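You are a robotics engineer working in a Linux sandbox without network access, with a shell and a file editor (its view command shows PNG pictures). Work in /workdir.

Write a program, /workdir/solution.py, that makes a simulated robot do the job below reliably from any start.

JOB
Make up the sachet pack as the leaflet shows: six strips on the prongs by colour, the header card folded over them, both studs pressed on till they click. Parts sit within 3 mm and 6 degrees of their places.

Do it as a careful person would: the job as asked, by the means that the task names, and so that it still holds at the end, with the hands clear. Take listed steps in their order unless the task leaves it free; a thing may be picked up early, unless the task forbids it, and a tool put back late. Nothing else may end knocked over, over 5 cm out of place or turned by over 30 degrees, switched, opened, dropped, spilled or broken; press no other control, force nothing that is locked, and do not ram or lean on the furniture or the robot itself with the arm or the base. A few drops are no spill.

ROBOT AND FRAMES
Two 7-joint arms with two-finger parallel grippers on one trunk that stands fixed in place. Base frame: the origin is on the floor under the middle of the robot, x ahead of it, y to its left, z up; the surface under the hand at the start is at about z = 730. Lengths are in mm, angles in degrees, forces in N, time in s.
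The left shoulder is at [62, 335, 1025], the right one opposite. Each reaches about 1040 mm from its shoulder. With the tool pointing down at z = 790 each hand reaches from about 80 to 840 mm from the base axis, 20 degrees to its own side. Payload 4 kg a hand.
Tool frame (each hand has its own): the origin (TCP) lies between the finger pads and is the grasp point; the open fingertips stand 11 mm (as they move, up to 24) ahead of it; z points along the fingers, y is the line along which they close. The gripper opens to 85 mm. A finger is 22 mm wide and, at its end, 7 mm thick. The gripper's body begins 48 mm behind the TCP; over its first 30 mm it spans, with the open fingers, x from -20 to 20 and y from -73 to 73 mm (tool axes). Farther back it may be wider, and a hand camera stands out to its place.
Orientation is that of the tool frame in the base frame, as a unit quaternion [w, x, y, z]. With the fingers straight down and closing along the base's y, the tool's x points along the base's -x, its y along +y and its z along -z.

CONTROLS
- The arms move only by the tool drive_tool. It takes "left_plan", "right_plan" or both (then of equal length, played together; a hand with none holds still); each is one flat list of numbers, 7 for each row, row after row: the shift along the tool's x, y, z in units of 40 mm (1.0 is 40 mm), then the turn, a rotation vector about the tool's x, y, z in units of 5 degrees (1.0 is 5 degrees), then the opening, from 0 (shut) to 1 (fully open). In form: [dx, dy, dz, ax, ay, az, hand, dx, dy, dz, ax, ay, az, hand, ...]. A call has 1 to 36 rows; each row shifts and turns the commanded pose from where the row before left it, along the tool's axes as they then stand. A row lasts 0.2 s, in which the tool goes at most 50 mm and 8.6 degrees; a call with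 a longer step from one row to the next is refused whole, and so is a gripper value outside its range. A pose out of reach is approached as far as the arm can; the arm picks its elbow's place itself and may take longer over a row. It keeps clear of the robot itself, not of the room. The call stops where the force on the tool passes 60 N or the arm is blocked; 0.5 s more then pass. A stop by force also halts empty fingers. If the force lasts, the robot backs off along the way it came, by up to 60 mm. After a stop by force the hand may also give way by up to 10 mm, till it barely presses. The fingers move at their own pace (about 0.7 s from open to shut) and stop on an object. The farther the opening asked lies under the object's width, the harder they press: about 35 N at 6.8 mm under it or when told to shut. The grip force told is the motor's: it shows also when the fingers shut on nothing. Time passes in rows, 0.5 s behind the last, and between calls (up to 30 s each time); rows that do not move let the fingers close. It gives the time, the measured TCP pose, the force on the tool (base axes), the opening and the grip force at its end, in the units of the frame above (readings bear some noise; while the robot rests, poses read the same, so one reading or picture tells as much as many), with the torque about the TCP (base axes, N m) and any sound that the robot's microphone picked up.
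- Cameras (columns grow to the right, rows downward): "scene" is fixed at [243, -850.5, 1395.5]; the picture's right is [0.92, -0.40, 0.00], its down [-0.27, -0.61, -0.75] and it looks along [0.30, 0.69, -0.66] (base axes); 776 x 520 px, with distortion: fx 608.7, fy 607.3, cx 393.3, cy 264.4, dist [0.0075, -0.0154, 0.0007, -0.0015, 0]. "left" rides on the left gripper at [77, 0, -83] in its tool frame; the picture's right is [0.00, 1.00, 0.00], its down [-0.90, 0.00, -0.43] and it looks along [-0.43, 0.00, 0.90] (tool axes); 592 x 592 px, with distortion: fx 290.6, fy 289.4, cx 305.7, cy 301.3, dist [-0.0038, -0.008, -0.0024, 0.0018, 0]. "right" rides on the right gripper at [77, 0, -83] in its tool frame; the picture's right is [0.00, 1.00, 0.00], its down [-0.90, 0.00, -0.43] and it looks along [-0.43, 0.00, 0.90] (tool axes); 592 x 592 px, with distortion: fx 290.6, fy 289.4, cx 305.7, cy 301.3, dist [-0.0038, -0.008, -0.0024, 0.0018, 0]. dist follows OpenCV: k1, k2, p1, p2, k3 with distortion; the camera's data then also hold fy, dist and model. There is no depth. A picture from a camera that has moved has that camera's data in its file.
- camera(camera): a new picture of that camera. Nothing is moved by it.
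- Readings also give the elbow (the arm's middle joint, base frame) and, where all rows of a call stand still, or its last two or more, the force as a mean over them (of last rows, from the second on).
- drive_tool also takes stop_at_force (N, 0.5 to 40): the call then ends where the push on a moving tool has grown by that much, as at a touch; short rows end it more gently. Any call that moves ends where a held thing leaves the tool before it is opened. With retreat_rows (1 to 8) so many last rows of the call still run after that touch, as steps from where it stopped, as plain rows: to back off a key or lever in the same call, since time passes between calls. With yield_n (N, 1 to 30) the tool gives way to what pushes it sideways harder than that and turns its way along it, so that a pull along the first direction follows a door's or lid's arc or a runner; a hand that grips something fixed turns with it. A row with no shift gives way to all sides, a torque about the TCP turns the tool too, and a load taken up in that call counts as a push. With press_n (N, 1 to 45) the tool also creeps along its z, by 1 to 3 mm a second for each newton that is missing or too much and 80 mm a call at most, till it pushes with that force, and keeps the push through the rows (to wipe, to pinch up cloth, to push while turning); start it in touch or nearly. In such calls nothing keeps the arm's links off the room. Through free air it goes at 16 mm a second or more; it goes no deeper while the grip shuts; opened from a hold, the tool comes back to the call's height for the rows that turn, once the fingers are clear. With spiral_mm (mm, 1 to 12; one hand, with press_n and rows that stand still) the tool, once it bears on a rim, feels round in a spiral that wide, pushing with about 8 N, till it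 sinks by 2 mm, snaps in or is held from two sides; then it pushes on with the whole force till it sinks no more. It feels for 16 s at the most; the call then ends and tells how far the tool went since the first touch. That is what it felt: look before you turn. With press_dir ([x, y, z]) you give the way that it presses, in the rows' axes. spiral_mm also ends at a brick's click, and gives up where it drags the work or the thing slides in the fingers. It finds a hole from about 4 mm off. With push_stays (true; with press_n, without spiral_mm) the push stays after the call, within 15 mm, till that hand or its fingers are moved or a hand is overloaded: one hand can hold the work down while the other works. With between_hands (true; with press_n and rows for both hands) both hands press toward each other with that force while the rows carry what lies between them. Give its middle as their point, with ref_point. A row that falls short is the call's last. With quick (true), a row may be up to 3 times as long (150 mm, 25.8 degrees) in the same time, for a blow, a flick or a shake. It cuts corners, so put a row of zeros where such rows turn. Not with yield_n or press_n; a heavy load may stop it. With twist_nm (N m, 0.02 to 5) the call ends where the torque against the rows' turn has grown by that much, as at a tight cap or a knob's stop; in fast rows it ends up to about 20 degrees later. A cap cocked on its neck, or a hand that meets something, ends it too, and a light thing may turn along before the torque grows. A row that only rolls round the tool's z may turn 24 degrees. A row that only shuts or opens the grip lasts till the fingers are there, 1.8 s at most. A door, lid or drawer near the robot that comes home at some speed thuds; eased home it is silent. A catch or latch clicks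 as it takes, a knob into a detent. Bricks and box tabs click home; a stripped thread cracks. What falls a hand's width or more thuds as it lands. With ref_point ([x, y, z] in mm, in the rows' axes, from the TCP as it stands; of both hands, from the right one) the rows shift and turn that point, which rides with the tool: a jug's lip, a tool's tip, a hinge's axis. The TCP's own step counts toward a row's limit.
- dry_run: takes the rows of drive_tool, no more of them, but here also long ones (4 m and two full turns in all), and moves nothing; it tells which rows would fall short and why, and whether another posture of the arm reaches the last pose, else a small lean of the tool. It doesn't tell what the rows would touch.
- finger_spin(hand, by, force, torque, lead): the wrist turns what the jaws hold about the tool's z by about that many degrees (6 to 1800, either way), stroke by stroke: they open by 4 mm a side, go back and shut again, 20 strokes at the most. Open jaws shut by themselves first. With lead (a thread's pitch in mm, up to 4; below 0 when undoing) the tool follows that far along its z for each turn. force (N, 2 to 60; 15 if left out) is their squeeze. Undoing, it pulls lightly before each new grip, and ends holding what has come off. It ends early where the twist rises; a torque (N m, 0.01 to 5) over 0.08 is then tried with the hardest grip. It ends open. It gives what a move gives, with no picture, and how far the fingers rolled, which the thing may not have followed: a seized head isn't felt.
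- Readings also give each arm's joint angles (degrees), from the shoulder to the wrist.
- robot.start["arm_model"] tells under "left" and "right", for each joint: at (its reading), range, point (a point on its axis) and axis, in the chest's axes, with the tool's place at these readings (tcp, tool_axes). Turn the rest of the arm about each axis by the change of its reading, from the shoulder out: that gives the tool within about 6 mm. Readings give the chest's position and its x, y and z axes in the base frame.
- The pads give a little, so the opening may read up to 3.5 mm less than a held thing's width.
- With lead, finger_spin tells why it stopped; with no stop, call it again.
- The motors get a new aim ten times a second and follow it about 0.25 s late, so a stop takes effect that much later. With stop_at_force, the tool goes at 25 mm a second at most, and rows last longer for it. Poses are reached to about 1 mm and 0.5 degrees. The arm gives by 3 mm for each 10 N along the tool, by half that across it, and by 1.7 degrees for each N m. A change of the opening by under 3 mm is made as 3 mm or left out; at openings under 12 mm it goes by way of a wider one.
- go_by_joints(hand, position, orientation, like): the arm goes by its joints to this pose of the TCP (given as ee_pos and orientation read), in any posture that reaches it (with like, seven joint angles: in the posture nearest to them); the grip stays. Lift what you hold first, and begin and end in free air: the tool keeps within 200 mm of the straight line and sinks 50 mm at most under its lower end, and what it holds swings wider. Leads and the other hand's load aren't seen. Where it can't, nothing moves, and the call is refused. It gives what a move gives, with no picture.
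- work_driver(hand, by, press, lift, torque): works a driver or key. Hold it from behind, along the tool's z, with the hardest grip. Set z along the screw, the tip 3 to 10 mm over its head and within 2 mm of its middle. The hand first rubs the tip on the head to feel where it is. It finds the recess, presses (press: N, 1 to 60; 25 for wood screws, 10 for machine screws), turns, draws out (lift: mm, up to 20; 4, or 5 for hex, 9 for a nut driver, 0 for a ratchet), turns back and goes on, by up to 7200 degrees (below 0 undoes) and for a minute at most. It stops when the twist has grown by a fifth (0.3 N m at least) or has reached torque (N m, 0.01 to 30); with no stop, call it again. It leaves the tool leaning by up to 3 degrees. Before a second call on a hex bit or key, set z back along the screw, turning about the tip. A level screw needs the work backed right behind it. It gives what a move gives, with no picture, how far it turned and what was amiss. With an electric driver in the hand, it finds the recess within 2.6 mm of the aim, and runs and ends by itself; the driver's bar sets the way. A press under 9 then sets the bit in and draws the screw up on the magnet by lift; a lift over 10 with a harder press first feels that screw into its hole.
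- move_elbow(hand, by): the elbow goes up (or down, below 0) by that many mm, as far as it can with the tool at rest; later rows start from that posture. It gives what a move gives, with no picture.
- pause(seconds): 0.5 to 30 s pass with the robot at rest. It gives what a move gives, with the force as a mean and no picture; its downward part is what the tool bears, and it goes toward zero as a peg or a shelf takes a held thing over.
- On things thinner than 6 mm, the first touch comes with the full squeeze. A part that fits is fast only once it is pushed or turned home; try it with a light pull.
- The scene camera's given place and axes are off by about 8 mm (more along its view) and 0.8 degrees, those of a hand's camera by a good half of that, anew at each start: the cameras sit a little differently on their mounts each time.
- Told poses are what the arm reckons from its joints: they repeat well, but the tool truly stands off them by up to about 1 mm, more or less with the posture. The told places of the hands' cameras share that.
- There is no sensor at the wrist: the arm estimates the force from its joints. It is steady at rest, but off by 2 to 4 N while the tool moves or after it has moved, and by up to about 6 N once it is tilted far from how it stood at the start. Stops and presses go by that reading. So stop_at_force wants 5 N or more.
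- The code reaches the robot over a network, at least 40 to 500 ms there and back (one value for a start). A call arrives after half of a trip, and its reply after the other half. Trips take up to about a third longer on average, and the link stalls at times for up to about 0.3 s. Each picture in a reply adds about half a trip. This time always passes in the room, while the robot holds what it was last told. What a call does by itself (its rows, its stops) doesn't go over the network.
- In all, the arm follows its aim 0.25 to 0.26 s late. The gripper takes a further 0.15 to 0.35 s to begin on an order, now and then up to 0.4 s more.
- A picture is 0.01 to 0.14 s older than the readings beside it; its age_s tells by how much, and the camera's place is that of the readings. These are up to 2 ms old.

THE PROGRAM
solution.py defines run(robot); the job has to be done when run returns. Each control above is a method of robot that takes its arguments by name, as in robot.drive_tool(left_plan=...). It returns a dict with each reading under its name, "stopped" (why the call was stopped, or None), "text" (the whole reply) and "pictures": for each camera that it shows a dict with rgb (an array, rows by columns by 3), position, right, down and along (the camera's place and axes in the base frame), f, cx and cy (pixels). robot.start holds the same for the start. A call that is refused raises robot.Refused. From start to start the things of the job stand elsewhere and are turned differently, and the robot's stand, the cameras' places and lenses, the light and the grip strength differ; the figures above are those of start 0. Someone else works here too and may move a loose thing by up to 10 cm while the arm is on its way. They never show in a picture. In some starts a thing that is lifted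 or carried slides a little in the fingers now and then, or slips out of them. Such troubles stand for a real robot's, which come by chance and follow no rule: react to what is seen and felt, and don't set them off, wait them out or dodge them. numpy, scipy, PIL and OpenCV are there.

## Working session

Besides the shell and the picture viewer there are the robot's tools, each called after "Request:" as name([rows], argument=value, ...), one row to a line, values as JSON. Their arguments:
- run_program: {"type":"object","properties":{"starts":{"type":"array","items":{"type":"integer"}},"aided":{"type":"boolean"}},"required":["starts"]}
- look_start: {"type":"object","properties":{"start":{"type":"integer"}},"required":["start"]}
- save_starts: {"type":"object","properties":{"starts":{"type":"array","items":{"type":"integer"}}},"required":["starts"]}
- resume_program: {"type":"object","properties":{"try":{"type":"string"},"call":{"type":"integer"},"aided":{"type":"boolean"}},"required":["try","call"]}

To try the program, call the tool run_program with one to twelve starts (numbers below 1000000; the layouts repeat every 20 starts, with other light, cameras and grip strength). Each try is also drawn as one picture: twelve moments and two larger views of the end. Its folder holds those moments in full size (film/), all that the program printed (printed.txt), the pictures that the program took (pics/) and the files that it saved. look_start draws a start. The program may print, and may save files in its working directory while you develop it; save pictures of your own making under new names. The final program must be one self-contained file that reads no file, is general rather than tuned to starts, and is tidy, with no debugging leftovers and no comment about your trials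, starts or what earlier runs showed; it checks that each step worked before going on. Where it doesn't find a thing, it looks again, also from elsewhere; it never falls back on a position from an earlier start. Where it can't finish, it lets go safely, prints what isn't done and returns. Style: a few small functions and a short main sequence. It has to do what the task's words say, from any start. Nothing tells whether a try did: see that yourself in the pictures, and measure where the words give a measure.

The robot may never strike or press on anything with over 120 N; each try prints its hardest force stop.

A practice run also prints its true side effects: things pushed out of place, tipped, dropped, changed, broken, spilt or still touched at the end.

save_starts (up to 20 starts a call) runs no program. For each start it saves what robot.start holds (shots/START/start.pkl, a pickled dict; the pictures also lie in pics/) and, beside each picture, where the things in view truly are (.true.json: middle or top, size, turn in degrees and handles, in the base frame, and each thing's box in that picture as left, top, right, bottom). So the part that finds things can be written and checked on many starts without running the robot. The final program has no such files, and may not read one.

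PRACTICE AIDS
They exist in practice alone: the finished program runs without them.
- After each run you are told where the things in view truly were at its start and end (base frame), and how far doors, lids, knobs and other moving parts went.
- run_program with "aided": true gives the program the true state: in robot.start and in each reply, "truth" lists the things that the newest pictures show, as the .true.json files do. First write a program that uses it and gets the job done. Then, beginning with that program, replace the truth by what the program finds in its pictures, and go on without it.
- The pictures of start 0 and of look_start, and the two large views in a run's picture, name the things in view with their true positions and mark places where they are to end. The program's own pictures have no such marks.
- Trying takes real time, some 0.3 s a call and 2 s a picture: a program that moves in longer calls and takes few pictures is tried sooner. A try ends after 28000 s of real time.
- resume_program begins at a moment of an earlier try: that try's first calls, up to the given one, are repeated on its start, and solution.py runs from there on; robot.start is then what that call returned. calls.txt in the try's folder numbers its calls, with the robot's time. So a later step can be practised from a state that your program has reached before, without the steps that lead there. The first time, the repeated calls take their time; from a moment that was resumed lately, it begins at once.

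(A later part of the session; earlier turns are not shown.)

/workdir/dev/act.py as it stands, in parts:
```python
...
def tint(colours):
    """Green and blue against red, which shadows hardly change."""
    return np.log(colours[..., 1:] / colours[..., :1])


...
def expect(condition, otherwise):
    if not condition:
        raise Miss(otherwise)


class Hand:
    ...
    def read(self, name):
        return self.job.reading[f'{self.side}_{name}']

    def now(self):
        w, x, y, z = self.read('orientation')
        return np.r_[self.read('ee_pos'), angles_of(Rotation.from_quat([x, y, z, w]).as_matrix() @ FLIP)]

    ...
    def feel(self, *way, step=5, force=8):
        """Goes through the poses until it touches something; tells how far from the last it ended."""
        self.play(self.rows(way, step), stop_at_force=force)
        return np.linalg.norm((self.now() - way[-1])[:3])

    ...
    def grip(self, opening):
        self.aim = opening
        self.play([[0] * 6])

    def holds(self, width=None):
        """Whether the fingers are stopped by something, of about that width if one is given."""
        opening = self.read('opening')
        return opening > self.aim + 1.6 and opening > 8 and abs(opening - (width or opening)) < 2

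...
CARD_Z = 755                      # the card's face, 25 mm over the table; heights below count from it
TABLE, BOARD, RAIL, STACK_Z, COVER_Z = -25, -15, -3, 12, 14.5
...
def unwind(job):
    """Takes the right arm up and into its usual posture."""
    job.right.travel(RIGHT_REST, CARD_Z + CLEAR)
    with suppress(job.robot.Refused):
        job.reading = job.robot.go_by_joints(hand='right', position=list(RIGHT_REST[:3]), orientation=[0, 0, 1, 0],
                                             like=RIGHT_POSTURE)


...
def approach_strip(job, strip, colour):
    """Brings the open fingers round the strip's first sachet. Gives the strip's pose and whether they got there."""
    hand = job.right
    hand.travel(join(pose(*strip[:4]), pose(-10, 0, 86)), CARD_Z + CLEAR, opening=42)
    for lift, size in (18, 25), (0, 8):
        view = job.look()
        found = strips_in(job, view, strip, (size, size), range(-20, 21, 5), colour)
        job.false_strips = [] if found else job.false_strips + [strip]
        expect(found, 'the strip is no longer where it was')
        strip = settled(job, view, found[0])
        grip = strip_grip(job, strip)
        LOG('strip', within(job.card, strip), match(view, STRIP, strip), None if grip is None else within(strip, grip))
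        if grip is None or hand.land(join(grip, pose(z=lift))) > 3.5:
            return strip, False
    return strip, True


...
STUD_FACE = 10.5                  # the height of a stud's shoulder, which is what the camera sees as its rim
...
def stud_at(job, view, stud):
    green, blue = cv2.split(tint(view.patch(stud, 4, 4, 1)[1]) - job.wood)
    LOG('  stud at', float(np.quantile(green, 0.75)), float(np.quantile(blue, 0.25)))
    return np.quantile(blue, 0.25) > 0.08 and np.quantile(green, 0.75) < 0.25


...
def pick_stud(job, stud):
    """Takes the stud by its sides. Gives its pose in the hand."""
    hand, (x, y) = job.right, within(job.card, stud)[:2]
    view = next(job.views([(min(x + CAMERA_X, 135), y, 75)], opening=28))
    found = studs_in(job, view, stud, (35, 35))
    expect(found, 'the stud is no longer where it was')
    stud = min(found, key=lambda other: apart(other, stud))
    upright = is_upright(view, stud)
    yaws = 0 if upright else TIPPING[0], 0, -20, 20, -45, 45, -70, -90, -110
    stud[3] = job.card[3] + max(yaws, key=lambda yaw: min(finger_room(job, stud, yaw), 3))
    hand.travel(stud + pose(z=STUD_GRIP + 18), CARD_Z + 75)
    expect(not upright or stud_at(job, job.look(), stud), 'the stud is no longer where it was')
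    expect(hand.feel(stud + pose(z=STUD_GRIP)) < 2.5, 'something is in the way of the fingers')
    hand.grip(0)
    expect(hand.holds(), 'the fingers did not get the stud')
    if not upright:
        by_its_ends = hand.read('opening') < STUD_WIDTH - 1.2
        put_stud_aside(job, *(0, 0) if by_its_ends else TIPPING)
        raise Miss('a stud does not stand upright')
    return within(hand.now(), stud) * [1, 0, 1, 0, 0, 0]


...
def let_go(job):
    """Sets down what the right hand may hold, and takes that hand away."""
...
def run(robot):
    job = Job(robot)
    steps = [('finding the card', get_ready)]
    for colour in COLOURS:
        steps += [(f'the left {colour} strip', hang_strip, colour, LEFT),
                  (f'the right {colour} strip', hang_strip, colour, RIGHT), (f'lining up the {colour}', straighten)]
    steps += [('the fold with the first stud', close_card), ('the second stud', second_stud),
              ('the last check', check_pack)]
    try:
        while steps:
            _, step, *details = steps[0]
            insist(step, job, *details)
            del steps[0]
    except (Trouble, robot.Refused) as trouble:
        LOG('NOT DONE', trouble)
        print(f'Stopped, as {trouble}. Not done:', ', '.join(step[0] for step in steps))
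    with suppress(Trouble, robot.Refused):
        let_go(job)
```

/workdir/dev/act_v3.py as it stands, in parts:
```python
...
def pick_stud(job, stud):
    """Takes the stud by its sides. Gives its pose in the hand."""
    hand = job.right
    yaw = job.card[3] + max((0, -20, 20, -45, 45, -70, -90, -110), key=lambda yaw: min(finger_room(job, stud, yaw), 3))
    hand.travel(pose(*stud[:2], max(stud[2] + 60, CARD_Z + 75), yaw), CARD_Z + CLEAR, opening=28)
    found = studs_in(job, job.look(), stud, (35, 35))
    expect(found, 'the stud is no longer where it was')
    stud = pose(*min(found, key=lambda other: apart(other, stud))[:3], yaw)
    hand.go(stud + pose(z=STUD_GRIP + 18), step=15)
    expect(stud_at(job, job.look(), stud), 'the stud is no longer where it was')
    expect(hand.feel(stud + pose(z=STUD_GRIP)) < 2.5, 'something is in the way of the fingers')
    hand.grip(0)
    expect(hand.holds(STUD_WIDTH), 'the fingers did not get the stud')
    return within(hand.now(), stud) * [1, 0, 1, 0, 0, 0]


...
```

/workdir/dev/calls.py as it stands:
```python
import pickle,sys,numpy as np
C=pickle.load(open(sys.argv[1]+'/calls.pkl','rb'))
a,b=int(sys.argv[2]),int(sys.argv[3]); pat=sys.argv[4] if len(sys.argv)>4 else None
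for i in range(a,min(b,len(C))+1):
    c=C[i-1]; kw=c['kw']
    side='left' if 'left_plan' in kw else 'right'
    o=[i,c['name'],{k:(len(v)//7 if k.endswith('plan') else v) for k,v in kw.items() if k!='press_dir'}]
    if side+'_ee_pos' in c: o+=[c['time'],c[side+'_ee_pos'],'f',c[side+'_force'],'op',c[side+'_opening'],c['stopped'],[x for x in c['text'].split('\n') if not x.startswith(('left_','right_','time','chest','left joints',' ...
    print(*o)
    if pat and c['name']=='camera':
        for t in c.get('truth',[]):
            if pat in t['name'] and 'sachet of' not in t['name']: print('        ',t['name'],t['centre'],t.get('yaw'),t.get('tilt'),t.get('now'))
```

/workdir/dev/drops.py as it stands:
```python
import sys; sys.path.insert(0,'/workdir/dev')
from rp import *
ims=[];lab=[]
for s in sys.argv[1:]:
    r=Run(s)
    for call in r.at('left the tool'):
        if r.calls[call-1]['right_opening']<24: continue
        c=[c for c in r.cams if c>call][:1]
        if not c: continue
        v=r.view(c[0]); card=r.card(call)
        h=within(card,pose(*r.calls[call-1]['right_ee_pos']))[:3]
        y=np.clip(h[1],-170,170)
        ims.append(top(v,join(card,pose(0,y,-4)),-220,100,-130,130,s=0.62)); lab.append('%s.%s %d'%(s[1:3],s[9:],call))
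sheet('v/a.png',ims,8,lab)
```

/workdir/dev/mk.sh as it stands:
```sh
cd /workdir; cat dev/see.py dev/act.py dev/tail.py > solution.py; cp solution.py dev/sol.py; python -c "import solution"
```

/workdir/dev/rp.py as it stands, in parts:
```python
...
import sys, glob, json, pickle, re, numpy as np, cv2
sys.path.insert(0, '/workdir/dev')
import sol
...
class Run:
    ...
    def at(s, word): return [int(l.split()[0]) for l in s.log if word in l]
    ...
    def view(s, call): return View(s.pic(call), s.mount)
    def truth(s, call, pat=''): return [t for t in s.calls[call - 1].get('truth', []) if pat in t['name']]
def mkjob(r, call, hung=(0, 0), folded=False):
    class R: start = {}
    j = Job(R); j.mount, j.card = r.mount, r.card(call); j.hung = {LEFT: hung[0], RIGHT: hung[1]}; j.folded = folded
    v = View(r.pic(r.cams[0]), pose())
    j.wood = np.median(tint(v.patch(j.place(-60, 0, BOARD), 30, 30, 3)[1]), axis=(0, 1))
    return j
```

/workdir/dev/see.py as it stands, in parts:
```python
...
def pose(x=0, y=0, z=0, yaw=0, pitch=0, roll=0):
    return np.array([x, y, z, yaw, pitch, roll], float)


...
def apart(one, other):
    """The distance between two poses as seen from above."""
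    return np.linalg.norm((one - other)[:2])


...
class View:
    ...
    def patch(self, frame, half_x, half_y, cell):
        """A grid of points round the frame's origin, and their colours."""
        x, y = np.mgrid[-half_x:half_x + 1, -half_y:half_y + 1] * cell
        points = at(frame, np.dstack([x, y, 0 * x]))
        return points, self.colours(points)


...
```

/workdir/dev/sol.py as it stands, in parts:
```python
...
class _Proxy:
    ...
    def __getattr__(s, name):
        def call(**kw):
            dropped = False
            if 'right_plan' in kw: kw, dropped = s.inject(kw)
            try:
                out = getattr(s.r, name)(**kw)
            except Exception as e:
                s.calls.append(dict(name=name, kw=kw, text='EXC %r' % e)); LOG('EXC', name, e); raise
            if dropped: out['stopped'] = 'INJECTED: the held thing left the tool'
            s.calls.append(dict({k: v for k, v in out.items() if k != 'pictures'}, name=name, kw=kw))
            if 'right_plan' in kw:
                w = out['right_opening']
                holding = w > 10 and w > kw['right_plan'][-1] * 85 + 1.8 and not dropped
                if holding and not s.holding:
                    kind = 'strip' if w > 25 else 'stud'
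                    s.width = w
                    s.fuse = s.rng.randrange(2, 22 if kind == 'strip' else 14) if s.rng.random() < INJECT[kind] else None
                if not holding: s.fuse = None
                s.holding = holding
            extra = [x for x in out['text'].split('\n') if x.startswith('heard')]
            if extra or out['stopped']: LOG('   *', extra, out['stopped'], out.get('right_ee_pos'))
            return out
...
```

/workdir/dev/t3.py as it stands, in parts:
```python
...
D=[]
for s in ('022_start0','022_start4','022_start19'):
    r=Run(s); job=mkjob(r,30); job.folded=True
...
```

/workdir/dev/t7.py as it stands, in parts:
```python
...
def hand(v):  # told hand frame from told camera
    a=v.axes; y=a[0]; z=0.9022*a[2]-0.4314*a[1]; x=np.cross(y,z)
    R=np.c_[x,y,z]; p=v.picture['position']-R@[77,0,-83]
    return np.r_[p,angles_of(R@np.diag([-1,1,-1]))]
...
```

```bash
cd /workdir; for s in 4 19; do echo == $s; grep -E "truth|upright [0-9]|RETRY|\*" runs/024_start$s/log.txt | grep -v "not stand" | cut -c1-110 | sed -e 's/truth//' -e 's/\.0//g' | paste -sd' ' | fold -w 220; done; python dev/calls.py runs/024_start4 108 119 | cut -c1-200
```

```text
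== 4
27  [([563, -294, 746], 14, 0)] 29   upright 10 0.98 49  [([541, -332, 747], 113, 90)] 51   upright 0.61 0.88 63  [([534, -290, 747], -179, 90)] 65   upright 0.56 0.97 77  [([537, -335, 746], 122, 0)] 79   upright 10 0.9
8 99  [([538, -289, 747], 75, 90)] 101   upright 0.61 0.93 113  [([532, -329, 748], -179, 90)] 115   upright 0.28 0.61 118 RETRY the fingers did not get the stud 119    * [] stopped in row 1 (right hand): the held thing 
left the tool; the commanded pose is now the measure     LOG('RETRY', miss); let_go(job)     self.go(pose(*start[:2], height, *start[3:]), step=20)
== 19
27  [([574, -493, 746], -165, 0)] 29   upright 0.94 0.92 49  [([536, -441, 747], 98, 90)] 51   upright 0.56 0.78 63  [([537, -521, 748], -2, 90)] 65   upright 0.67 0.90 77  [([536, -447, 746], -91, 180)] 79   upright 10 
0.41 91  [([537, -526, 748], -174, 90)] 93   upright 0.67 0.90 105  [([536, -447, 746], 99, 0)] 107   upright 10 0.96 127  [([535, -520, 748], -92, 90)] 129   upright 0.67 0.84 141  [([541, -442, 748], 1, 90)] 143   upri
ght 0.56 0.91 155  [([536, -527, 746], 34, 180)] 157   upright 10 0.42 169  [([536, -445, 748], 0, 90)] 171   upright 0.61 0.91 174 RETRY the fingers did not get the stud 179  [([539, -521, 748], -174, 90)] 181   upright
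 0.61 0.88 193  [([536, -447, 746], -104, 0)] 195   upright 10 0.95 215  [([536, -524, 748], -95, 90)] 217   upright 0.56 0.86 230  [([534, -441, 748], 1, 90)] 232   upright 0.50 0.91 244  [([536, -526, 746], 26, 0)] 246
   upright 10 0.96
108 drive_tool {'right_plan': 1} 172.2 [535.6, -328.8, 767.1] f [-1.1, 2.4, 0.9] op 24.1 None []
109 drive_tool {'right_plan': 4} 173.7 [535.2, -329.2, 840.3] f [-1.0, 1.9, 0.8] op 24.1 None []
110 drive_tool {'right_plan': 8} 176.0 [430.6, -250.1, 1050.6] f [-0.2, 1.8, 0.8] op 24.1 None []
111 go_by_joints {'hand': 'right', 'position': [np.float64(430.0), np.float64(-250.0), np.float64(1050.0)], 'orientation': [0, 0, 1, 0], 'like': [-30, 25, -65, 90, 22, 82, 143]} 177.0 [430.1, -249.6, 
112 drive_tool {'right_plan': 6} 178.9 [530.9, -289.6, 899.4] f [0.4, 1.8, 2.0] op 85.1 None []
113 camera {'camera': 'right'}
114 drive_tool {'right_plan': 4} 181.0 [496.5, -360.4, 830.1] f [0.5, 2.6, 1.8] op 27.7 None []
115 camera {'camera': 'right'}
116 drive_tool {'right_plan': 4} 182.9 [403.1, -367.6, 797.2] f [-0.8, 2.8, 0.8] op 27.7 None []
117 drive_tool {'right_plan': 4, 'stop_at_force': 8} 184.4 [402.6, -367.3, 779.6] f [-2.1, 2.3, 2.0] op 27.7 None []
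118 drive_tool {'right_plan': 1} 186.3 [402.8, -367.7, 779.8] f [-1.0, 2.0, 2.1] op 0.0 None []
119 drive_tool {'right_plan': 4} 187.2 [403.4, -367.7, 791.8] f [0.8, 3.2, -0.9] op 0.0 stopped in row 1 (right hand): the held thing left the tool; the commanded pose is now the measured one ['stoppe
```

```bash
cd /workdir; cat > dev/t4.py <<'E'
import sys,warnings; sys.path.insert(0,'/workdir/dev'); warnings.simplefilter('ignore')
from rp import *
from collections import defaultdict
R=defaultdict(list)
for s in ('022_start0','022_start4','022_start19'):
    r=Run(s); job=mkjob(r,30); job.folded=True
    for c in [c for c in r.cams if c>=r.at('truth')[0]]:
        v=r.view(c); t=min(r.truth(c,'stud'),key=lambda t:t['centre'][1]); h=pose(*r.calls[c-2]['right_ee_pos'])
        near=pose(*t['centre'][:2],CARD_Z+BOARD+STUD_FACE)
        if h[2]-CARD_Z>60 or r.calls[c-2]['right_opening']<20 or apart(h,near)>10: continue
        near[:2]=h[:2]
        g,b=cv2.split(tint(v.patch(near,4,4,1)[1])-job.wood)
        R[int(round(t.get('tilt')/90))*90].append((np.quantile(g,.75),np.quantile(b,.25),np.median(b),np.quantile(b,.75)))
        g,b=cv2.split(tint(v.patch(near+pose(0,30),4,4,1)[1])-job.wood)
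        R[-1].append((np.quantile(g,.75),np.quantile(b,.25),np.median(b),np.quantile(b,.75)))
for k in sorted(R):
    a=np.array(R[k]); print(' ',k,len(a),*[np.nanpercentile(a[:,i],[0,50,100]).round(2) for i in range(4)])
E
python dev/t4.py
```

```text
  -1 25 [-0.05  0.01  0.02] [-0.2  -0.03  0.03] [-0.17 -0.02  0.04] [-0.14 -0.01  0.05]
  0 8 [0.1  0.11 0.13] [0.25 0.29 0.32] [0.25 0.3  0.33] [0.25 0.3  0.33]
  90 11 [0.1  0.11 0.12] [0.21 0.25 0.27] [0.26 0.28 0.3 ] [0.27 0.29 0.32]
  180 6 [0.1  0.11 0.13] [0.26 0.29 0.32] [0.27 0.3  0.33] [0.27 0.31 0.33]
```

```bash
cd /workdir; python - <<'E'
a=open('dev/act.py').read()
def rep(old,new):
    global a
    assert a.count(old)==1,(a.count(old),old)
    a=a.replace(old,new)
rep("expect(not upright or stud_at(","expect(stud_at(")
rep("""    hand = job.right
    if hand.holds():
        hand.feel(pose(*hand.now()[:2], CARD_Z + BOARD + 25, hand.now()[3]))
        hand.grip(hand.read('opening') + 10)
    unwind(job)
""","""    hand = job.right
    for _ in range(3):
        with suppress(Miss, job.robot.Refused):
            if hand.holds():
                hand.feel(pose(*hand.now()[:2], CARD_Z + BOARD + 25, hand.now()[3]))
                hand.grip(hand.read('opening') + 10)
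            return unwind(job)
""")
rep("""    with suppress(Trouble, robot.Refused):
        let_go(job)""","""    let_go(job)""")
open('dev/act.py','w').write(a)
E
sed -i 's/^INJECT = .*/INJECT = dict(strip=0.3, stud=0.4)/' dev/tail.py; sh dev/mk.sh
```

```text
(no output)
```

Request:
run_program(starts=[1,2,3,4,5,6], aided=true)

```text
start 1: the program ran to its end; ended at 464 s after 343 calls; force stops 0; side effects: none; picture: runs/025_start1/film.png
truly, at the start (base frame, mm): pepper strip middle [450.0, -105.0, 754.0], turned -90.0 degrees; pepper strip middle [450.0, -423.0, 754.0], turned -90.0 degrees; turmeric strip middle [450.0, -37.0, 754.0], turned -90.0 degrees; turmeric strip middle [450.0, -491.0, 754.0], turned -90.0 degrees; chilli strip middle [450.0, 31.0, 754.0], turned -90.0 degrees; chilli strip middle [450.0, -355.0, 754.0], turned -90.0 degrees; fastener stud middle [545.0, -147.0, 746.0], turned 171.0 degrees; fastener stud middle [542.0, -300.0, 746.0], turned -173.0 degrees; header card middle [476.0, -230.0, 764.0], turned -90.0 degrees; second sachet of the first chilli strip middle [402.0, 31.0, 754.0], turned to 0.0 degrees (shut -60.0, open 60.0); second sachet of the other chilli strip middle [402.0, -355.0, 754.0], turned to 0.0 degrees (shut -60.0, open 60.0); third sachet of the first chilli strip middle [362.0, 31.0, 754.0], turned to -0.0 degrees (shut -60.0, open 60.0); header card spine middle [501.0, -230.0, 755.0], turned to -0.0 degrees (shut 90.0, open 0.0); third sachet of the other chilli strip middle [362.0, -355.0, 754.0], turned to -0.0 degrees (shut -60.0, open 60.0); header card front middle [526.0, -230.0, 755.0], turned to -0.0 degrees (shut 90.0, open 0.0); second sachet of the other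 pepper strip middle [402.0, -423.0, 754.0], turned to 0.0 degrees (shut -60.0, open 60.0)
truly, at the end (base frame, mm): pepper strip middle [459.0, -205.0, 757.0], turned -89.0 degrees; pepper strip middle [460.0, -257.0, 757.0], turned -89.0 degrees; turmeric strip middle [461.0, -205.0, 761.0], turned -88.0 degrees; turmeric strip middle [461.0, -257.0, 761.0], turned -89.0 degrees; chilli strip middle [461.0, -204.0, 765.0], turned -88.0 degrees; chilli strip middle [461.0, -257.0, 765.0], turned -89.0 degrees; fastener stud middle [479.0, -204.0, 776.0], turned 170.0 degrees; fastener stud middle [480.0, -256.0, 776.0], turned -170.0 degrees; second sachet of the other chilli strip middle [413.0, -258.0, 765.0], turned to 0.0 degrees (shut -60.0, open 60.0); header card front middle [476.0, -230.0, 769.0], turned to 91.2 degrees (shut 90.0, open 0.0); second sachet of the first chilli strip middle [412.0, -206.0, 765.0], turned to 0.0 degrees (shut -60.0, open 60.0); second sachet of the other turmeric strip middle [413.0, -258.0, 761.0], turned to 0.0 degrees (shut -60.0, open 60.0); third sachet of the other chilli strip middle [373.0, -259.0, 765.0], turned to -0.0 degrees (shut -60.0, open 60.0); second sachet of the first turmeric strip middle [412.0, -206.0, 761.0], turned to 0.0 degrees (shut -60.0, open 60.0); second sachet of the other pepper strip middle [412.0, -258.0, 757.0], turned to 0.0 degrees (shut -60.0, open 60.0); third sachet of the first chilli strip middle [372.0, -207.0, 765.0], turned to -0.0 degrees (shut -60.0, open 60.0)
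truly, parts that move: second sachet of the first chilli strip turns from -60 (shut) to 60 (open) degrees: 0 at the start, -6.9 to 59.2 on the way, 0 at the end; second sachet of the other chilli strip turns from -60 (shut) to 60 (open) degrees: 0 at the start, -0.4 to 58.9 on the way, 0 at the end; third sachet of the first chilli strip turns from -60 (shut) to 60 (open) degrees: -0 at the start, -9.8 to 16.8 on the way, -0 at the end; header card spine turns from 90 (shut) to 0 (open) degrees: -0 at the start, -0 to 97.5 on the way, 87.9 at the end; third sachet of the other chilli strip turns from -60 (shut) to 60 (open) degrees: -0 at the start, -9.6 to 16.7 on the way, -0 at the end; header card front turns from 90 (shut) to 0 (open) degrees: -0 at the start, -0 to 104.2 on the way, 91.2 at the end; second sachet of the other pepper strip turns from -60 (shut) to 60 (open) degrees: 0 at the start, -0.2 to 59.8 on the way, 0 at the end; kitchen scale tare button slides from 0 (shut) to 2 (open) mm: -0 at the start, -0 to -0 on the way, -0 at the end
retries 5 injected 4

start 2: the program ran to its end; ended at 440 s after 316 calls; force stops 0; side effects: none; picture: runs/025_start2/film.png
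truly, at the start (base frame, mm): pepper strip middle [450.0, -105.0, 754.0], turned -90.0 degrees; pepper strip middle [450.0, -423.0, 754.0], turned -90.0 degrees; turmeric strip middle [450.0, -37.0, 754.0], turned -90.0 degrees; turmeric strip middle [450.0, -491.0, 754.0], turned -90.0 degrees; chilli strip middle [450.0, 31.0, 754.0], turned -90.0 degrees; chilli strip middle [450.0, -355.0, 754.0], turned -90.0 degrees; fastener stud middle [547.0, -106.0, 746.0], turned -56.0 degrees; fastener stud middle [528.0, -307.0, 746.0], turned 30.0 degrees; header card front middle [526.0, -230.0, 755.0], turned to -0.0 degrees (shut 90.0, open 0.0); header card middle [476.0, -230.0, 764.0], turned -90.0 degrees; header card spine middle [501.0, -230.0, 755.0], turned to -0.0 degrees (shut 90.0, open 0.0); second sachet of the other chilli strip middle [402.0, -355.0, 754.0], turned to 0.0 degrees (shut -60.0, open 60.0); second sachet of the other pepper strip middle [402.0, -423.0, 754.0], turned to 0.0 degrees (shut -60.0, open 60.0); sachet pack leaflet middle [739.0, -182.0, 863.0], turned -81.0 degrees; third sachet of the other chilli strip middle [362.0, -355.0, 754.0], turned to -0.0 degrees (shut -60.0, open 60.0); sachet pack work board middle [405.0, -230.0, 744.0], turned -90.0 degrees
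truly, at the end (base frame, mm): pepper strip middle [461.0, -204.0, 757.0], turned -90.0 degrees; pepper strip middle [461.0, -257.0, 757.0], turned -90.0 degrees; turmeric strip middle [461.0, -204.0, 761.0], turned -90.0 degrees; turmeric strip middle [461.0, -256.0, 761.0], turned -90.0 degrees; chilli strip middle [460.0, -205.0, 765.0], turned -90.0 degrees; chilli strip middle [461.0, -256.0, 765.0], turned -89.0 degrees; fastener stud middle [480.0, -204.0, 776.0], turned -56.0 degrees; fastener stud middle [480.0, -256.0, 776.0], turned 30.0 degrees; second sachet of the other chilli strip middle [413.0, -257.0, 765.0], turned to 0.0 degrees (shut -60.0, open 60.0); header card front middle [476.0, -230.0, 769.0], turned to 90.2 degrees (shut 90.0, open 0.0); second sachet of the first chilli strip middle [412.0, -205.0, 765.0], turned to 0.0 degrees (shut -60.0, open 60.0); second sachet of the other turmeric strip middle [413.0, -257.0, 761.0], turned to 0.0 degrees (shut -60.0, open 60.0); third sachet of the other chilli strip middle [373.0, -257.0, 765.0], turned to -0.0 degrees (shut -60.0, open 60.0); second sachet of the first turmeric strip middle [413.0, -204.0, 761.0], turned to 0.0 degrees (shut -60.0, open 60.0); second sachet of the other pepper strip middle [413.0, -257.0, 757.0], turned to 0.0 degrees (shut -60.0, open 60.0); third sachet of the first chilli strip middle [372.0, -205.0, 765.0], turned to -0.0 degrees (shut -60.0, open 60.0)
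truly, parts that move: header card front turns from 90 (shut) to 0 (open) degrees: -0 at the start, -0 to 93.6 on the way, 90.2 at the end; header card spine turns from 90 (shut) to 0 (open) degrees: -0 at the start, -0 to 97.5 on the way, 88.9 at the end; second sachet of the other chilli strip turns from -60 (shut) to 60 (open) degrees: 0 at the start, -0.6 to 57.3 on the way, 0 at the end; second sachet of the other pepper strip turns from -60 (shut) to 60 (open) degrees: 0 at the start, -8.4 to 58.8 on the way, 0 at the end; third sachet of the other chilli strip turns from -60 (shut) to 60 (open) degrees: -0 at the start, -9.5 to 15.9 on the way, -0 at the end; kitchen scale tare button slides from 0 (shut) to 2 (open) mm: -0 at the start, -0 to -0 on the way, -0 at the end; second sachet of the first pepper strip turns from -60 (shut) to 60 (open) degrees: 0 at the start, -18.2 to 54.5 on the way, 0 at the end; third sachet of the first pepper strip turns from -60 (shut) to 60 (open) degrees: -0 at the start, -20.8 to 15.2 on the way, -0 at the end
retries 3 injected 3

start 3: the program ran to its end; ended at 592 s after 371 calls; force stops 0; side effects: none; picture: runs/025_start3/film.png
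truly, at the start (base frame, mm): pepper strip middle [450.0, -105.0, 754.0], turned -90.0 degrees; pepper strip middle [450.0, -423.0, 754.0], turned -90.0 degrees; turmeric strip middle [450.0, -37.0, 754.0], turned -90.0 degrees; turmeric strip middle [450.0, -491.0, 754.0], turned -90.0 degrees; chilli strip middle [450.0, 31.0, 754.0], turned -90.0 degrees; chilli strip middle [450.0, -355.0, 754.0], turned -90.0 degrees; fastener stud middle [557.0, -64.0, 746.0], turned -53.0 degrees; fastener stud middle [566.0, -301.0, 746.0], turned -44.0 degrees; second sachet of the other chilli strip middle [402.0, -355.0, 754.0], turned to 0.0 degrees (shut -60.0, open 60.0); second sachet of the other pepper strip middle [402.0, -423.0, 754.0], turned to 0.0 degrees (shut -60.0, open 60.0); header card middle [476.0, -230.0, 764.0], turned -90.0 degrees; header card spine middle [501.0, -230.0, 755.0], turned to -0.0 degrees (shut 90.0, open 0.0); third sachet of the other chilli strip middle [362.0, -355.0, 754.0], turned to -0.0 degrees (shut -60.0, open 60.0); header card front middle [526.0, -230.0, 755.0], turned to -0.0 degrees (shut 90.0, open 0.0); third sachet of the other pepper strip middle [362.0, -423.0, 754.0], turned to -0.0 degrees (shut -60.0, open 60.0); second sachet of the other turmeric strip middle [402.0, -491.0, 754.0], turned to 0.0 degrees (shut -60.0, open 60.0)
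truly, at the end (base frame, mm): pepper strip middle [461.0, -203.0, 757.0], turned -90.0 degrees; turmeric strip middle [461.0, -203.0, 761.0], turned -90.0 degrees; turmeric strip middle [461.0, -257.0, 761.0], turned -91.0 degrees; chilli strip middle [462.0, -204.0, 765.0], turned -89.0 degrees; chilli strip middle [449.0, -243.0, 765.0], turned -84.0 degrees; fastener stud middle [557.0, -64.0, 746.0], turned -53.0 degrees; fastener stud middle [566.0, -301.0, 746.0], turned -44.0 degrees; second sachet of the other chilli strip middle [401.0, -248.0, 765.0], turned to 0.0 degrees (shut -60.0, open 60.0); second sachet of the first chilli strip middle [413.0, -205.0, 765.0], turned to 0.0 degrees (shut -60.0, open 60.0); second sachet of the other turmeric strip middle [413.0, -256.0, 761.0], turned to 0.0 degrees (shut -60.0, open 60.0); third sachet of the other chilli strip middle [361.0, -252.0, 765.0], turned to -0.0 degrees (shut -60.0, open 60.0); second sachet of the first turmeric strip middle [413.0, -203.0, 761.0], turned to 0.0 degrees (shut -60.0, open 60.0); third sachet of the first chilli strip middle [373.0, -205.0, 765.0], turned to -0.0 degrees (shut -60.0, open 60.0); third sachet of the other turmeric strip middle [373.0, -256.0, 761.0], turned to -0.0 degrees (shut -60.0, open 60.0); header card middle [476.0, -230.0, 764.0], turned -90.0 degrees; second sachet of the first pepper strip middle [412.0, -203.0, 757.0], turned to 0.0 degrees (shut -60.0, open 60.0)
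truly, parts that move: second sachet of the other chilli strip turns from -60 (shut) to 60 (open) degrees: 0 at the start, -1.4 to 60 on the way, 0 at the end; second sachet of the other pepper strip turns from -60 (shut) to 60 (open) degrees: 0 at the start, -1.7 to 59 on the way, 0 at the end; header card spine turns from 90 (shut) to 0 (open) degrees: -0 at the start, -0 to 1 on the way, 1 at the end; third sachet of the other chilli strip turns from -60 (shut) to 60 (open) degrees: -0 at the start, -0.3 to 22 on the way, -0 at the end; header card front turns from 90 (shut) to 0 (open) degrees: -0 at the start, -0 to -0 on the way, 0 at the end; third sachet of the other pepper strip turns from -60 (shut) to 60 (open) degrees: -0 at the start, -10 to 16.7 on the way, -0 at the end; second sachet of the other turmeric strip turns from -60 (shut) to 60 (open) degrees: 0 at the start, -1.7 to 57.6 on the way, 0 at the end; kitchen scale tare button slides from 0 (shut) to 2 (open) mm: -0 at the start, -0 to -0 on the way, -0 at the end
Stopped, as the fingers did not get the strip. Not done: the right chilli strip, lining up the chilli, the fold with the first stud, the second stud, the last check
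retries 15 injected 2

start 4: the program ran to its end; ended at 698 s after 431 calls; force stops 0; side effects: none; picture: runs/025_start4/film.png
truly, at the start (base frame, mm): pepper strip middle [450.0, -55.0, 754.0], turned -90.0 degrees; pepper strip middle [450.0, -373.0, 754.0], turned -90.0 degrees; turmeric strip middle [450.0, 13.0, 754.0], turned -90.0 degrees; turmeric strip middle [450.0, -441.0, 754.0], turned -90.0 degrees; chilli strip middle [450.0, 81.0, 754.0], turned -90.0 degrees; chilli strip middle [450.0, -305.0, 754.0], turned -90.0 degrees; fastener stud middle [530.0, -61.0, 746.0], turned 168.0 degrees; fastener stud middle [563.0, -294.0, 746.0], turned 14.0 degrees; second sachet of the first chilli strip middle [402.0, 81.0, 754.0], turned to 0.0 degrees (shut -60.0, open 60.0); second sachet of the first turmeric strip middle [402.0, 13.0, 754.0], turned to 0.0 degrees (shut -60.0, open 60.0); third sachet of the first chilli strip middle [362.0, 81.0, 754.0], turned to -0.0 degrees (shut -60.0, open 60.0); third sachet of the first turmeric strip middle [362.0, 13.0, 754.0], turned to -0.0 degrees (shut -60.0, open 60.0); last sachet of the first chilli strip middle [322.0, 81.0, 754.0], turned to 0.0 degrees (shut -60.0, open 60.0); second sachet of the first pepper strip middle [402.0, -55.0, 754.0], turned to 0.0 degrees (shut -60.0, open 60.0); header card middle [476.0, -180.0, 764.0], turned -90.0 degrees; last sachet of the first turmeric strip middle [322.0, 13.0, 754.0], turned to 0.0 degrees (shut -60.0, open 60.0)
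truly, at the end (base frame, mm): pepper strip middle [462.0, -151.0, 761.0], turned -108.0 degrees; pepper strip middle [461.0, -208.0, 761.0], turned -91.0 degrees; turmeric strip middle [463.0, -108.0, 742.0], turned -101.0 degrees; turmeric strip middle [463.0, -219.0, 766.0], turned -64.0 degrees; chilli strip middle [460.0, -209.0, 770.0], turned -92.0 degrees; chilli strip middle [350.0, -80.0, 742.0], turned 90.0 degrees; fastener stud middle [530.0, -61.0, 746.0], turned 168.0 degrees; fastener stud middle [563.0, -294.0, 746.0], turned 14.0 degrees; second sachet of the first chilli strip middle [412.0, -207.0, 764.0], turned to -2.8 degrees (shut -60.0, open 60.0); second sachet of the other turmeric strip middle [420.0, -239.0, 756.0], turned to 8.2 degrees (shut -60.0, open 60.0); second sachet of the other pepper strip middle [413.0, -207.0, 757.0], turned to -7.8 degrees (shut -60.0, open 60.0); header card middle [477.0, -183.0, 768.0], turned -91.0 degrees; third sachet of the first chilli strip middle [373.0, -206.0, 761.0], turned to -6.3 degrees (shut -60.0, open 60.0); third sachet of the other pepper strip middle [373.0, -206.0, 757.0], turned to 0.0 degrees (shut -60.0, open 60.0); header card spine middle [503.0, -184.0, 761.0], turned to -0.0 degrees (shut 90.0, open 0.0); third sachet of the other turmeric strip middle [385.0, -256.0, 746.0], turned to -4.2 degrees (shut -60.0, open 60.0)
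truly, parts that move: second sachet of the first chilli strip turns from -60 (shut) to 60 (open) degrees: 0 at the start, -3.4 to 57.9 on the way, -2.8 at the end; second sachet of the first turmeric strip turns from -60 (shut) to 60 (open) degrees: 0 at the start, -12.7 to 57.7 on the way, -1.5 at the end; third sachet of the first chilli strip turns from -60 (shut) to 60 (open) degrees: -0 at the start, -10.2 to 16.1 on the way, -6.3 at the end; third sachet of the first turmeric strip turns from -60 (shut) to 60 (open) degrees: -0 at the start, -9.9 to 16 on the way, 1 at the end; last sachet of the first chilli strip turns from -60 (shut) to 60 (open) degrees: 0 at the start, -9.4 to 3.3 on the way, 0 at the end; second sachet of the first pepper strip turns from -60 (shut) to 60 (open) degrees: 0 at the start, -8.8 to 57.4 on the way, -1.5 at the end; last sachet of the first turmeric strip turns from -60 (shut) to 60 (open) degrees: 0 at the start, -7.4 to 3.3 on the way, -0.6 at the end; kitchen scale tare button slides from 0 (shut) to 2 (open) mm: -0 at the start, -0 to -0 on the way, -0 at the end
Stopped, as the strips did not come into line. Not done: lining up the chilli, the fold with the first stud, the second stud, the last check
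retries 24 injected 3

start 5: the program ran to its end; ended at 658 s after 376 calls; force stops 0; side effects: none; picture: runs/025_start5/film.png
truly, at the start (base frame, mm): pepper strip middle [450.0, -55.0, 754.0], turned -90.0 degrees; pepper strip middle [450.0, -373.0, 754.0], turned -90.0 degrees; turmeric strip middle [450.0, 13.0, 754.0], turned -90.0 degrees; turmeric strip middle [450.0, -441.0, 754.0], turned -90.0 degrees; chilli strip middle [450.0, 81.0, 754.0], turned -90.0 degrees; chilli strip middle [450.0, -305.0, 754.0], turned -90.0 degrees; fastener stud middle [577.0, -22.0, 746.0], turned 102.0 degrees; fastener stud middle [495.0, -255.0, 746.0], turned 151.0 degrees; second sachet of the first chilli strip middle [402.0, 81.0, 754.0], turned to 0.0 degrees (shut -60.0, open 60.0); third sachet of the first chilli strip middle [362.0, 81.0, 754.0], turned to -0.0 degrees (shut -60.0, open 60.0); header card middle [476.0, -180.0, 764.0], turned -90.0 degrees; second sachet of the first turmeric strip middle [402.0, 13.0, 754.0], turned to 0.0 degrees (shut -60.0, open 60.0); header card spine middle [501.0, -180.0, 755.0], turned to -0.0 degrees (shut 90.0, open 0.0); last sachet of the first chilli strip middle [322.0, 81.0, 754.0], turned to 0.0 degrees (shut -60.0, open 60.0); third sachet of the first turmeric strip middle [362.0, 13.0, 754.0], turned to -0.0 degrees (shut -60.0, open 60.0); header card front middle [526.0, -180.0, 755.0], turned to -0.0 degrees (shut 90.0, open 0.0)
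truly, at the end (base frame, mm): pepper strip middle [460.0, -153.0, 762.0], turned -107.0 degrees; pepper strip middle [451.0, -216.0, 763.0], turned -69.0 degrees; turmeric strip middle [464.0, -106.0, 747.0], turned -100.0 degrees; turmeric strip middle [452.0, -218.0, 767.0], turned -62.0 degrees; chilli strip middle [487.0, -111.0, 742.0], turned -90.0 degrees; chilli strip middle [437.0, -180.0, 753.0], turned -90.0 degrees; fastener stud middle [577.0, -22.0, 746.0], turned 102.0 degrees; fastener stud middle [415.0, -263.0, 746.0], turned 148.0 degrees; second sachet of the other turmeric strip middle [409.0, -238.0, 755.0], turned to 1.0 degrees (shut -60.0, open 60.0); header card middle [471.0, -183.0, 767.0], turned -101.0 degrees; second sachet of the other pepper strip middle [406.0, -231.0, 753.0], turned to 0.9 degrees (shut -60.0, open 60.0); header card spine middle [496.0, -188.0, 761.0], turned to -0.0 degrees (shut 90.0, open 0.0); header card front middle [521.0, -192.0, 763.0], turned to -0.0 degrees (shut 90.0, open 0.0); third sachet of the other turmeric strip middle [374.0, -255.0, 748.0], turned to -8.5 degrees (shut -60.0, open 60.0); third sachet of the other pepper strip middle [369.0, -243.0, 746.0], turned to -8.6 degrees (shut -60.0, open 60.0); second sachet of the first pepper strip middle [414.0, -140.0, 757.0], turned to -3.7 degrees (shut -60.0, open 60.0)
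truly, parts that move: second sachet of the first chilli strip turns from -60 (shut) to 60 (open) degrees: 0 at the start, -41.7 to 57.8 on the way, -0 at the end; third sachet of the first chilli strip turns from -60 (shut) to 60 (open) degrees: -0 at the start, -9.8 to 16.1 on the way, 0 at the end; second sachet of the first turmeric strip turns from -60 (shut) to 60 (open) degrees: 0 at the start, -35.2 to 57.6 on the way, -0 at the end; header card spine turns from 90 (shut) to 0 (open) degrees: -0 at the start, -0 to -0 on the way, -0 at the end; last sachet of the first chilli strip turns from -60 (shut) to 60 (open) degrees: 0 at the start, -11.9 to 3.3 on the way, -6.1 at the end; third sachet of the first turmeric strip turns from -60 (shut) to 60 (open) degrees: -0 at the start, -9.4 to 16 on the way, -3.8 at the end; header card front turns from 90 (shut) to 0 (open) degrees: -0 at the start, -0 to -0 on the way, -0 at the end; kitchen scale tare button slides from 0 (shut) to 2 (open) mm: -0 at the start, -0 to -0 on the way, -0 at the end
Stopped, as the strips did not come into line. Not done: lining up the chilli, the fold with the first stud, the second stud, the last check
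retries 20 injected 1

start 6: the program ran to its end; ended at 516 s after 316 calls; force stops 0; side effects: none; picture: runs/025_start6/film.png
truly, at the start (base frame, mm): pepper strip middle [450.0, -105.0, 754.0], turned -90.0 degrees; pepper strip middle [450.0, -423.0, 754.0], turned -90.0 degrees; turmeric strip middle [450.0, -37.0, 754.0], turned -90.0 degrees; turmeric strip middle [450.0, -491.0, 754.0], turned -90.0 degrees; chilli strip middle [450.0, 31.0, 754.0], turned -90.0 degrees; chilli strip middle [450.0, -355.0, 754.0], turned -90.0 degrees; fastener stud middle [546.0, -60.0, 746.0], turned 156.0 degrees; fastener stud middle [509.0, -355.0, 746.0], turned -103.0 degrees; second sachet of the first chilli strip middle [402.0, 31.0, 754.0], turned to 0.0 degrees (shut -60.0, open 60.0); third sachet of the first chilli strip middle [362.0, 31.0, 754.0], turned to -0.0 degrees (shut -60.0, open 60.0); header card middle [476.0, -230.0, 764.0], turned -90.0 degrees; second sachet of the first turmeric strip middle [402.0, -37.0, 754.0], turned to 0.0 degrees (shut -60.0, open 60.0); kitchen scale tare button middle [564.0, 395.0, 779.0], slid to -0.0 (shut 0.0, open 2.0); header card spine middle [501.0, -230.0, 755.0], turned to -0.0 degrees (shut 90.0, open 0.0); last sachet of the first chilli strip middle [322.0, 31.0, 754.0], turned to 0.0 degrees (shut -60.0, open 60.0); header card front middle [526.0, -230.0, 755.0], turned to -0.0 degrees (shut 90.0, open 0.0)
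truly, at the end (base frame, mm): pepper strip middle [460.0, -207.0, 758.0], turned -83.0 degrees; pepper strip middle [460.0, -256.0, 757.0], turned -88.0 degrees; turmeric strip middle [457.0, -178.0, 760.0], turned -101.0 degrees; turmeric strip middle [450.0, -491.0, 754.0], turned -90.0 degrees; chilli strip middle [450.0, 31.0, 754.0], turned -90.0 degrees; chilli strip middle [450.0, -355.0, 754.0], turned -90.0 degrees; fastener stud middle [546.0, -60.0, 746.0], turned 156.0 degrees; fastener stud middle [509.0, -355.0, 746.0], turned -103.0 degrees; second sachet of the other pepper strip middle [412.0, -258.0, 757.0], turned to 0.0 degrees (shut -60.0, open 60.0); header card middle [476.0, -230.0, 764.0], turned -90.0 degrees; second sachet of the first pepper strip middle [413.0, -213.0, 757.0], turned to 0.0 degrees (shut -60.0, open 60.0); third sachet of the other pepper strip middle [372.0, -259.0, 757.0], turned to -0.0 degrees (shut -60.0, open 60.0); third sachet of the first pepper strip middle [373.0, -218.0, 757.0], turned to -0.0 degrees (shut -60.0, open 60.0); header card spine middle [501.0, -230.0, 755.0], turned to -0.0 degrees (shut 90.0, open 0.0); last sachet of the other pepper strip middle [332.0, -260.0, 757.0], turned to 0.0 degrees (shut -60.0, open 60.0); last sachet of the first pepper strip middle [333.0, -223.0, 757.0], turned to -0.0 degrees (shut -60.0, open 60.0)
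truly, parts that move: second sachet of the first chilli strip turns from -60 (shut) to 60 (open) degrees: 0 at the start, 0 to 0 on the way, 0 at the end; third sachet of the first chilli strip turns from -60 (shut) to 60 (open) degrees: -0 at the start, -0 to -0 on the way, -0 at the end; second sachet of the first turmeric strip turns from -60 (shut) to 60 (open) degrees: 0 at the start, -23.6 to 58.4 on the way, -13.1 at the end; kitchen scale tare button slides from 0 (shut) to 2 (open) mm: -0 at the start, -0 to -0 on the way, -0 at the end; header card spine turns from 90 (shut) to 0 (open) degrees: -0 at the start, -0 to -0 on the way, -0 at the end; last sachet of the first chilli strip turns from -60 (shut) to 60 (open) degrees: 0 at the start, 0 to 0 on the way, 0 at the end; header card front turns from 90 (shut) to 0 (open) degrees: -0 at the start, -0 to -0 on the way, -0 at the end; second sachet of the other chilli strip turns from -60 (shut) to 60 (open) degrees: 0 at the start, 0 to 0 on the way, 0 at the end
Stopped, as the strip is no longer where it was. Not done: the left turmeric strip, the right turmeric strip, lining up the turmeric, the left chilli strip, the right chilli strip, lining up the chilli, the fold with the first stud, the second stud, the last check
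retries 15 injected 2
```

```bash
cd /workdir; cat > dev/brief.sh <<'E'
N=${N:-14}
for d in "$@"; do echo "== $d"; grep -E "INJECTED|RETRY|NOT DONE|GAVE|EXC|Error|drag|tail|stray|final|left the tool|strip \[.*None" runs/$d/log.txt | sed -e 's/INJECTED: the held thing left the tool/INJ/' -e 's/  */ /g' -e 's/; the commanded pose[^[]*/ /' -e 's/(right hand)//' -e 's/\.[0-9]*\([] ,]\)/\1/g' -e "s/RETRY the/-/" -e "s/\['heard: thud'\]//" | grep -v "part slipped" | uniq -f1 | cut -c1-110 | head -$N | paste -sd'|' ; done
E
sh dev/brief.sh 025_start1 025_start2 025_start3 025_start4 025_start5 025_start6; grep final runs/025_start[12]/log.txt; python dev/drops.py 025_start1 025_start2 025_start3 025_start4 025_start5 025_start6
```

```text
== 025_start1
57 *  INJ [389, -299, 906]|235 * [] INJ [480, -257, 821]|251 * [] INJ [483, -261, 822]|267 * [] INJ [535, -362, 771]|284 RETRY a stud does not stand upright|329 final 1.15|338 final 0.68
== 025_start2
58 *  INJ [435, -256, 822]|181 * [] INJ [436, -355, 884]|275 * [] INJ [481, -204, 821]|302 final -0.58|311 final 0.14
== 025_start3
164 *  INJ [436, -354, 906]|182 *  INJ [404, -254, 871]|198 - fingers did not get the strip|369 NOT DONE the fingers did not get the strip
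== 025_start4
55 *  INJ [435, -371, 907]|179 *  INJ [435, -303, 907]|190 - strip is no longer where it was|211 stray [ -36 -138 0 0 0 0] 26 3.90|216 RETRY a chilli strip does not lie flat|232 *  INJ [420, -205, 858]|248 *  stopped in row 5 : the held thing left the tool [413, -198, 907]|265 drag [-3 1 15 19 -2 0] 35 [-60 0 0 0 0 0]|270 tail 9 29.70|272 * [] stopped in row 3 : the held thing left the tool [316, -149, 907]|283 tail 8 30.00|290 - fingers did not get the strip|297 strip [ 9 67 -5 1 0 -28] 1 None|300 drag [ 9 67 -5 1 0 -28] 12 [48 86 0 0 0 0]
== 025_start5
165 *  INJ [394, -205, 878]|174 strip [-16 -9 10 10 0 0 ] 0 None|177 drag [-16 -9 10 10 0 0 ] 36 [-60 0 0 0 0 0]|182 tail 9 29.90|189 - fingers did not get the strip|207 drag [ 9 47 12 -17 -11 -22] 19 [48 86 0 -2 0 0 ]|208 - fingers did not get the strip|226 drag [ 32 99 -13 -0 0 0 ] 15 [48 86 0 0 0 0]|227 - fingers did not get the strip|243 drag [ 48 84 -9 -3 -0 -11] 15 [70 86 0 0 0 0]|244 - fingers did not get the strip|273 - strips did not come into line|374 NOT DONE the strips did not come into line
== 025_start6
92 *  INJ [421, -204, 849]|101 strip [-19 67 2 1 -15 1] 1 None|104 drag [-19 67 2 1 -15 1] 12 [48 86 0 0 0 0]|105 - fingers did not get the strip|121 drag [ 45 84 -13 0 0 0 ] 13 [70 86 0 0 0 0]|122 - fingers did not get the strip|138 *  INJ [375, -205, 907]|163 - strip is not on its prong|176 * [] stopped in row 1 : the held thing left the tool [457, -196, 782]|187 - strip is no longer where it was|209 stray [-124 62 0 -25 0 0] 25 0.00|209 - fingers did not get the strip|218 - strip is no longer where it was|240 stray [-88 54 0 -15 0 0] 25 0.00
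runs/025_start1/log.txt:329 final 1.15
runs/025_start1/log.txt:338 final 0.68
runs/025_start2/log.txt:302 final -0.58
runs/025_start2/log.txt:311 final 0.14
```

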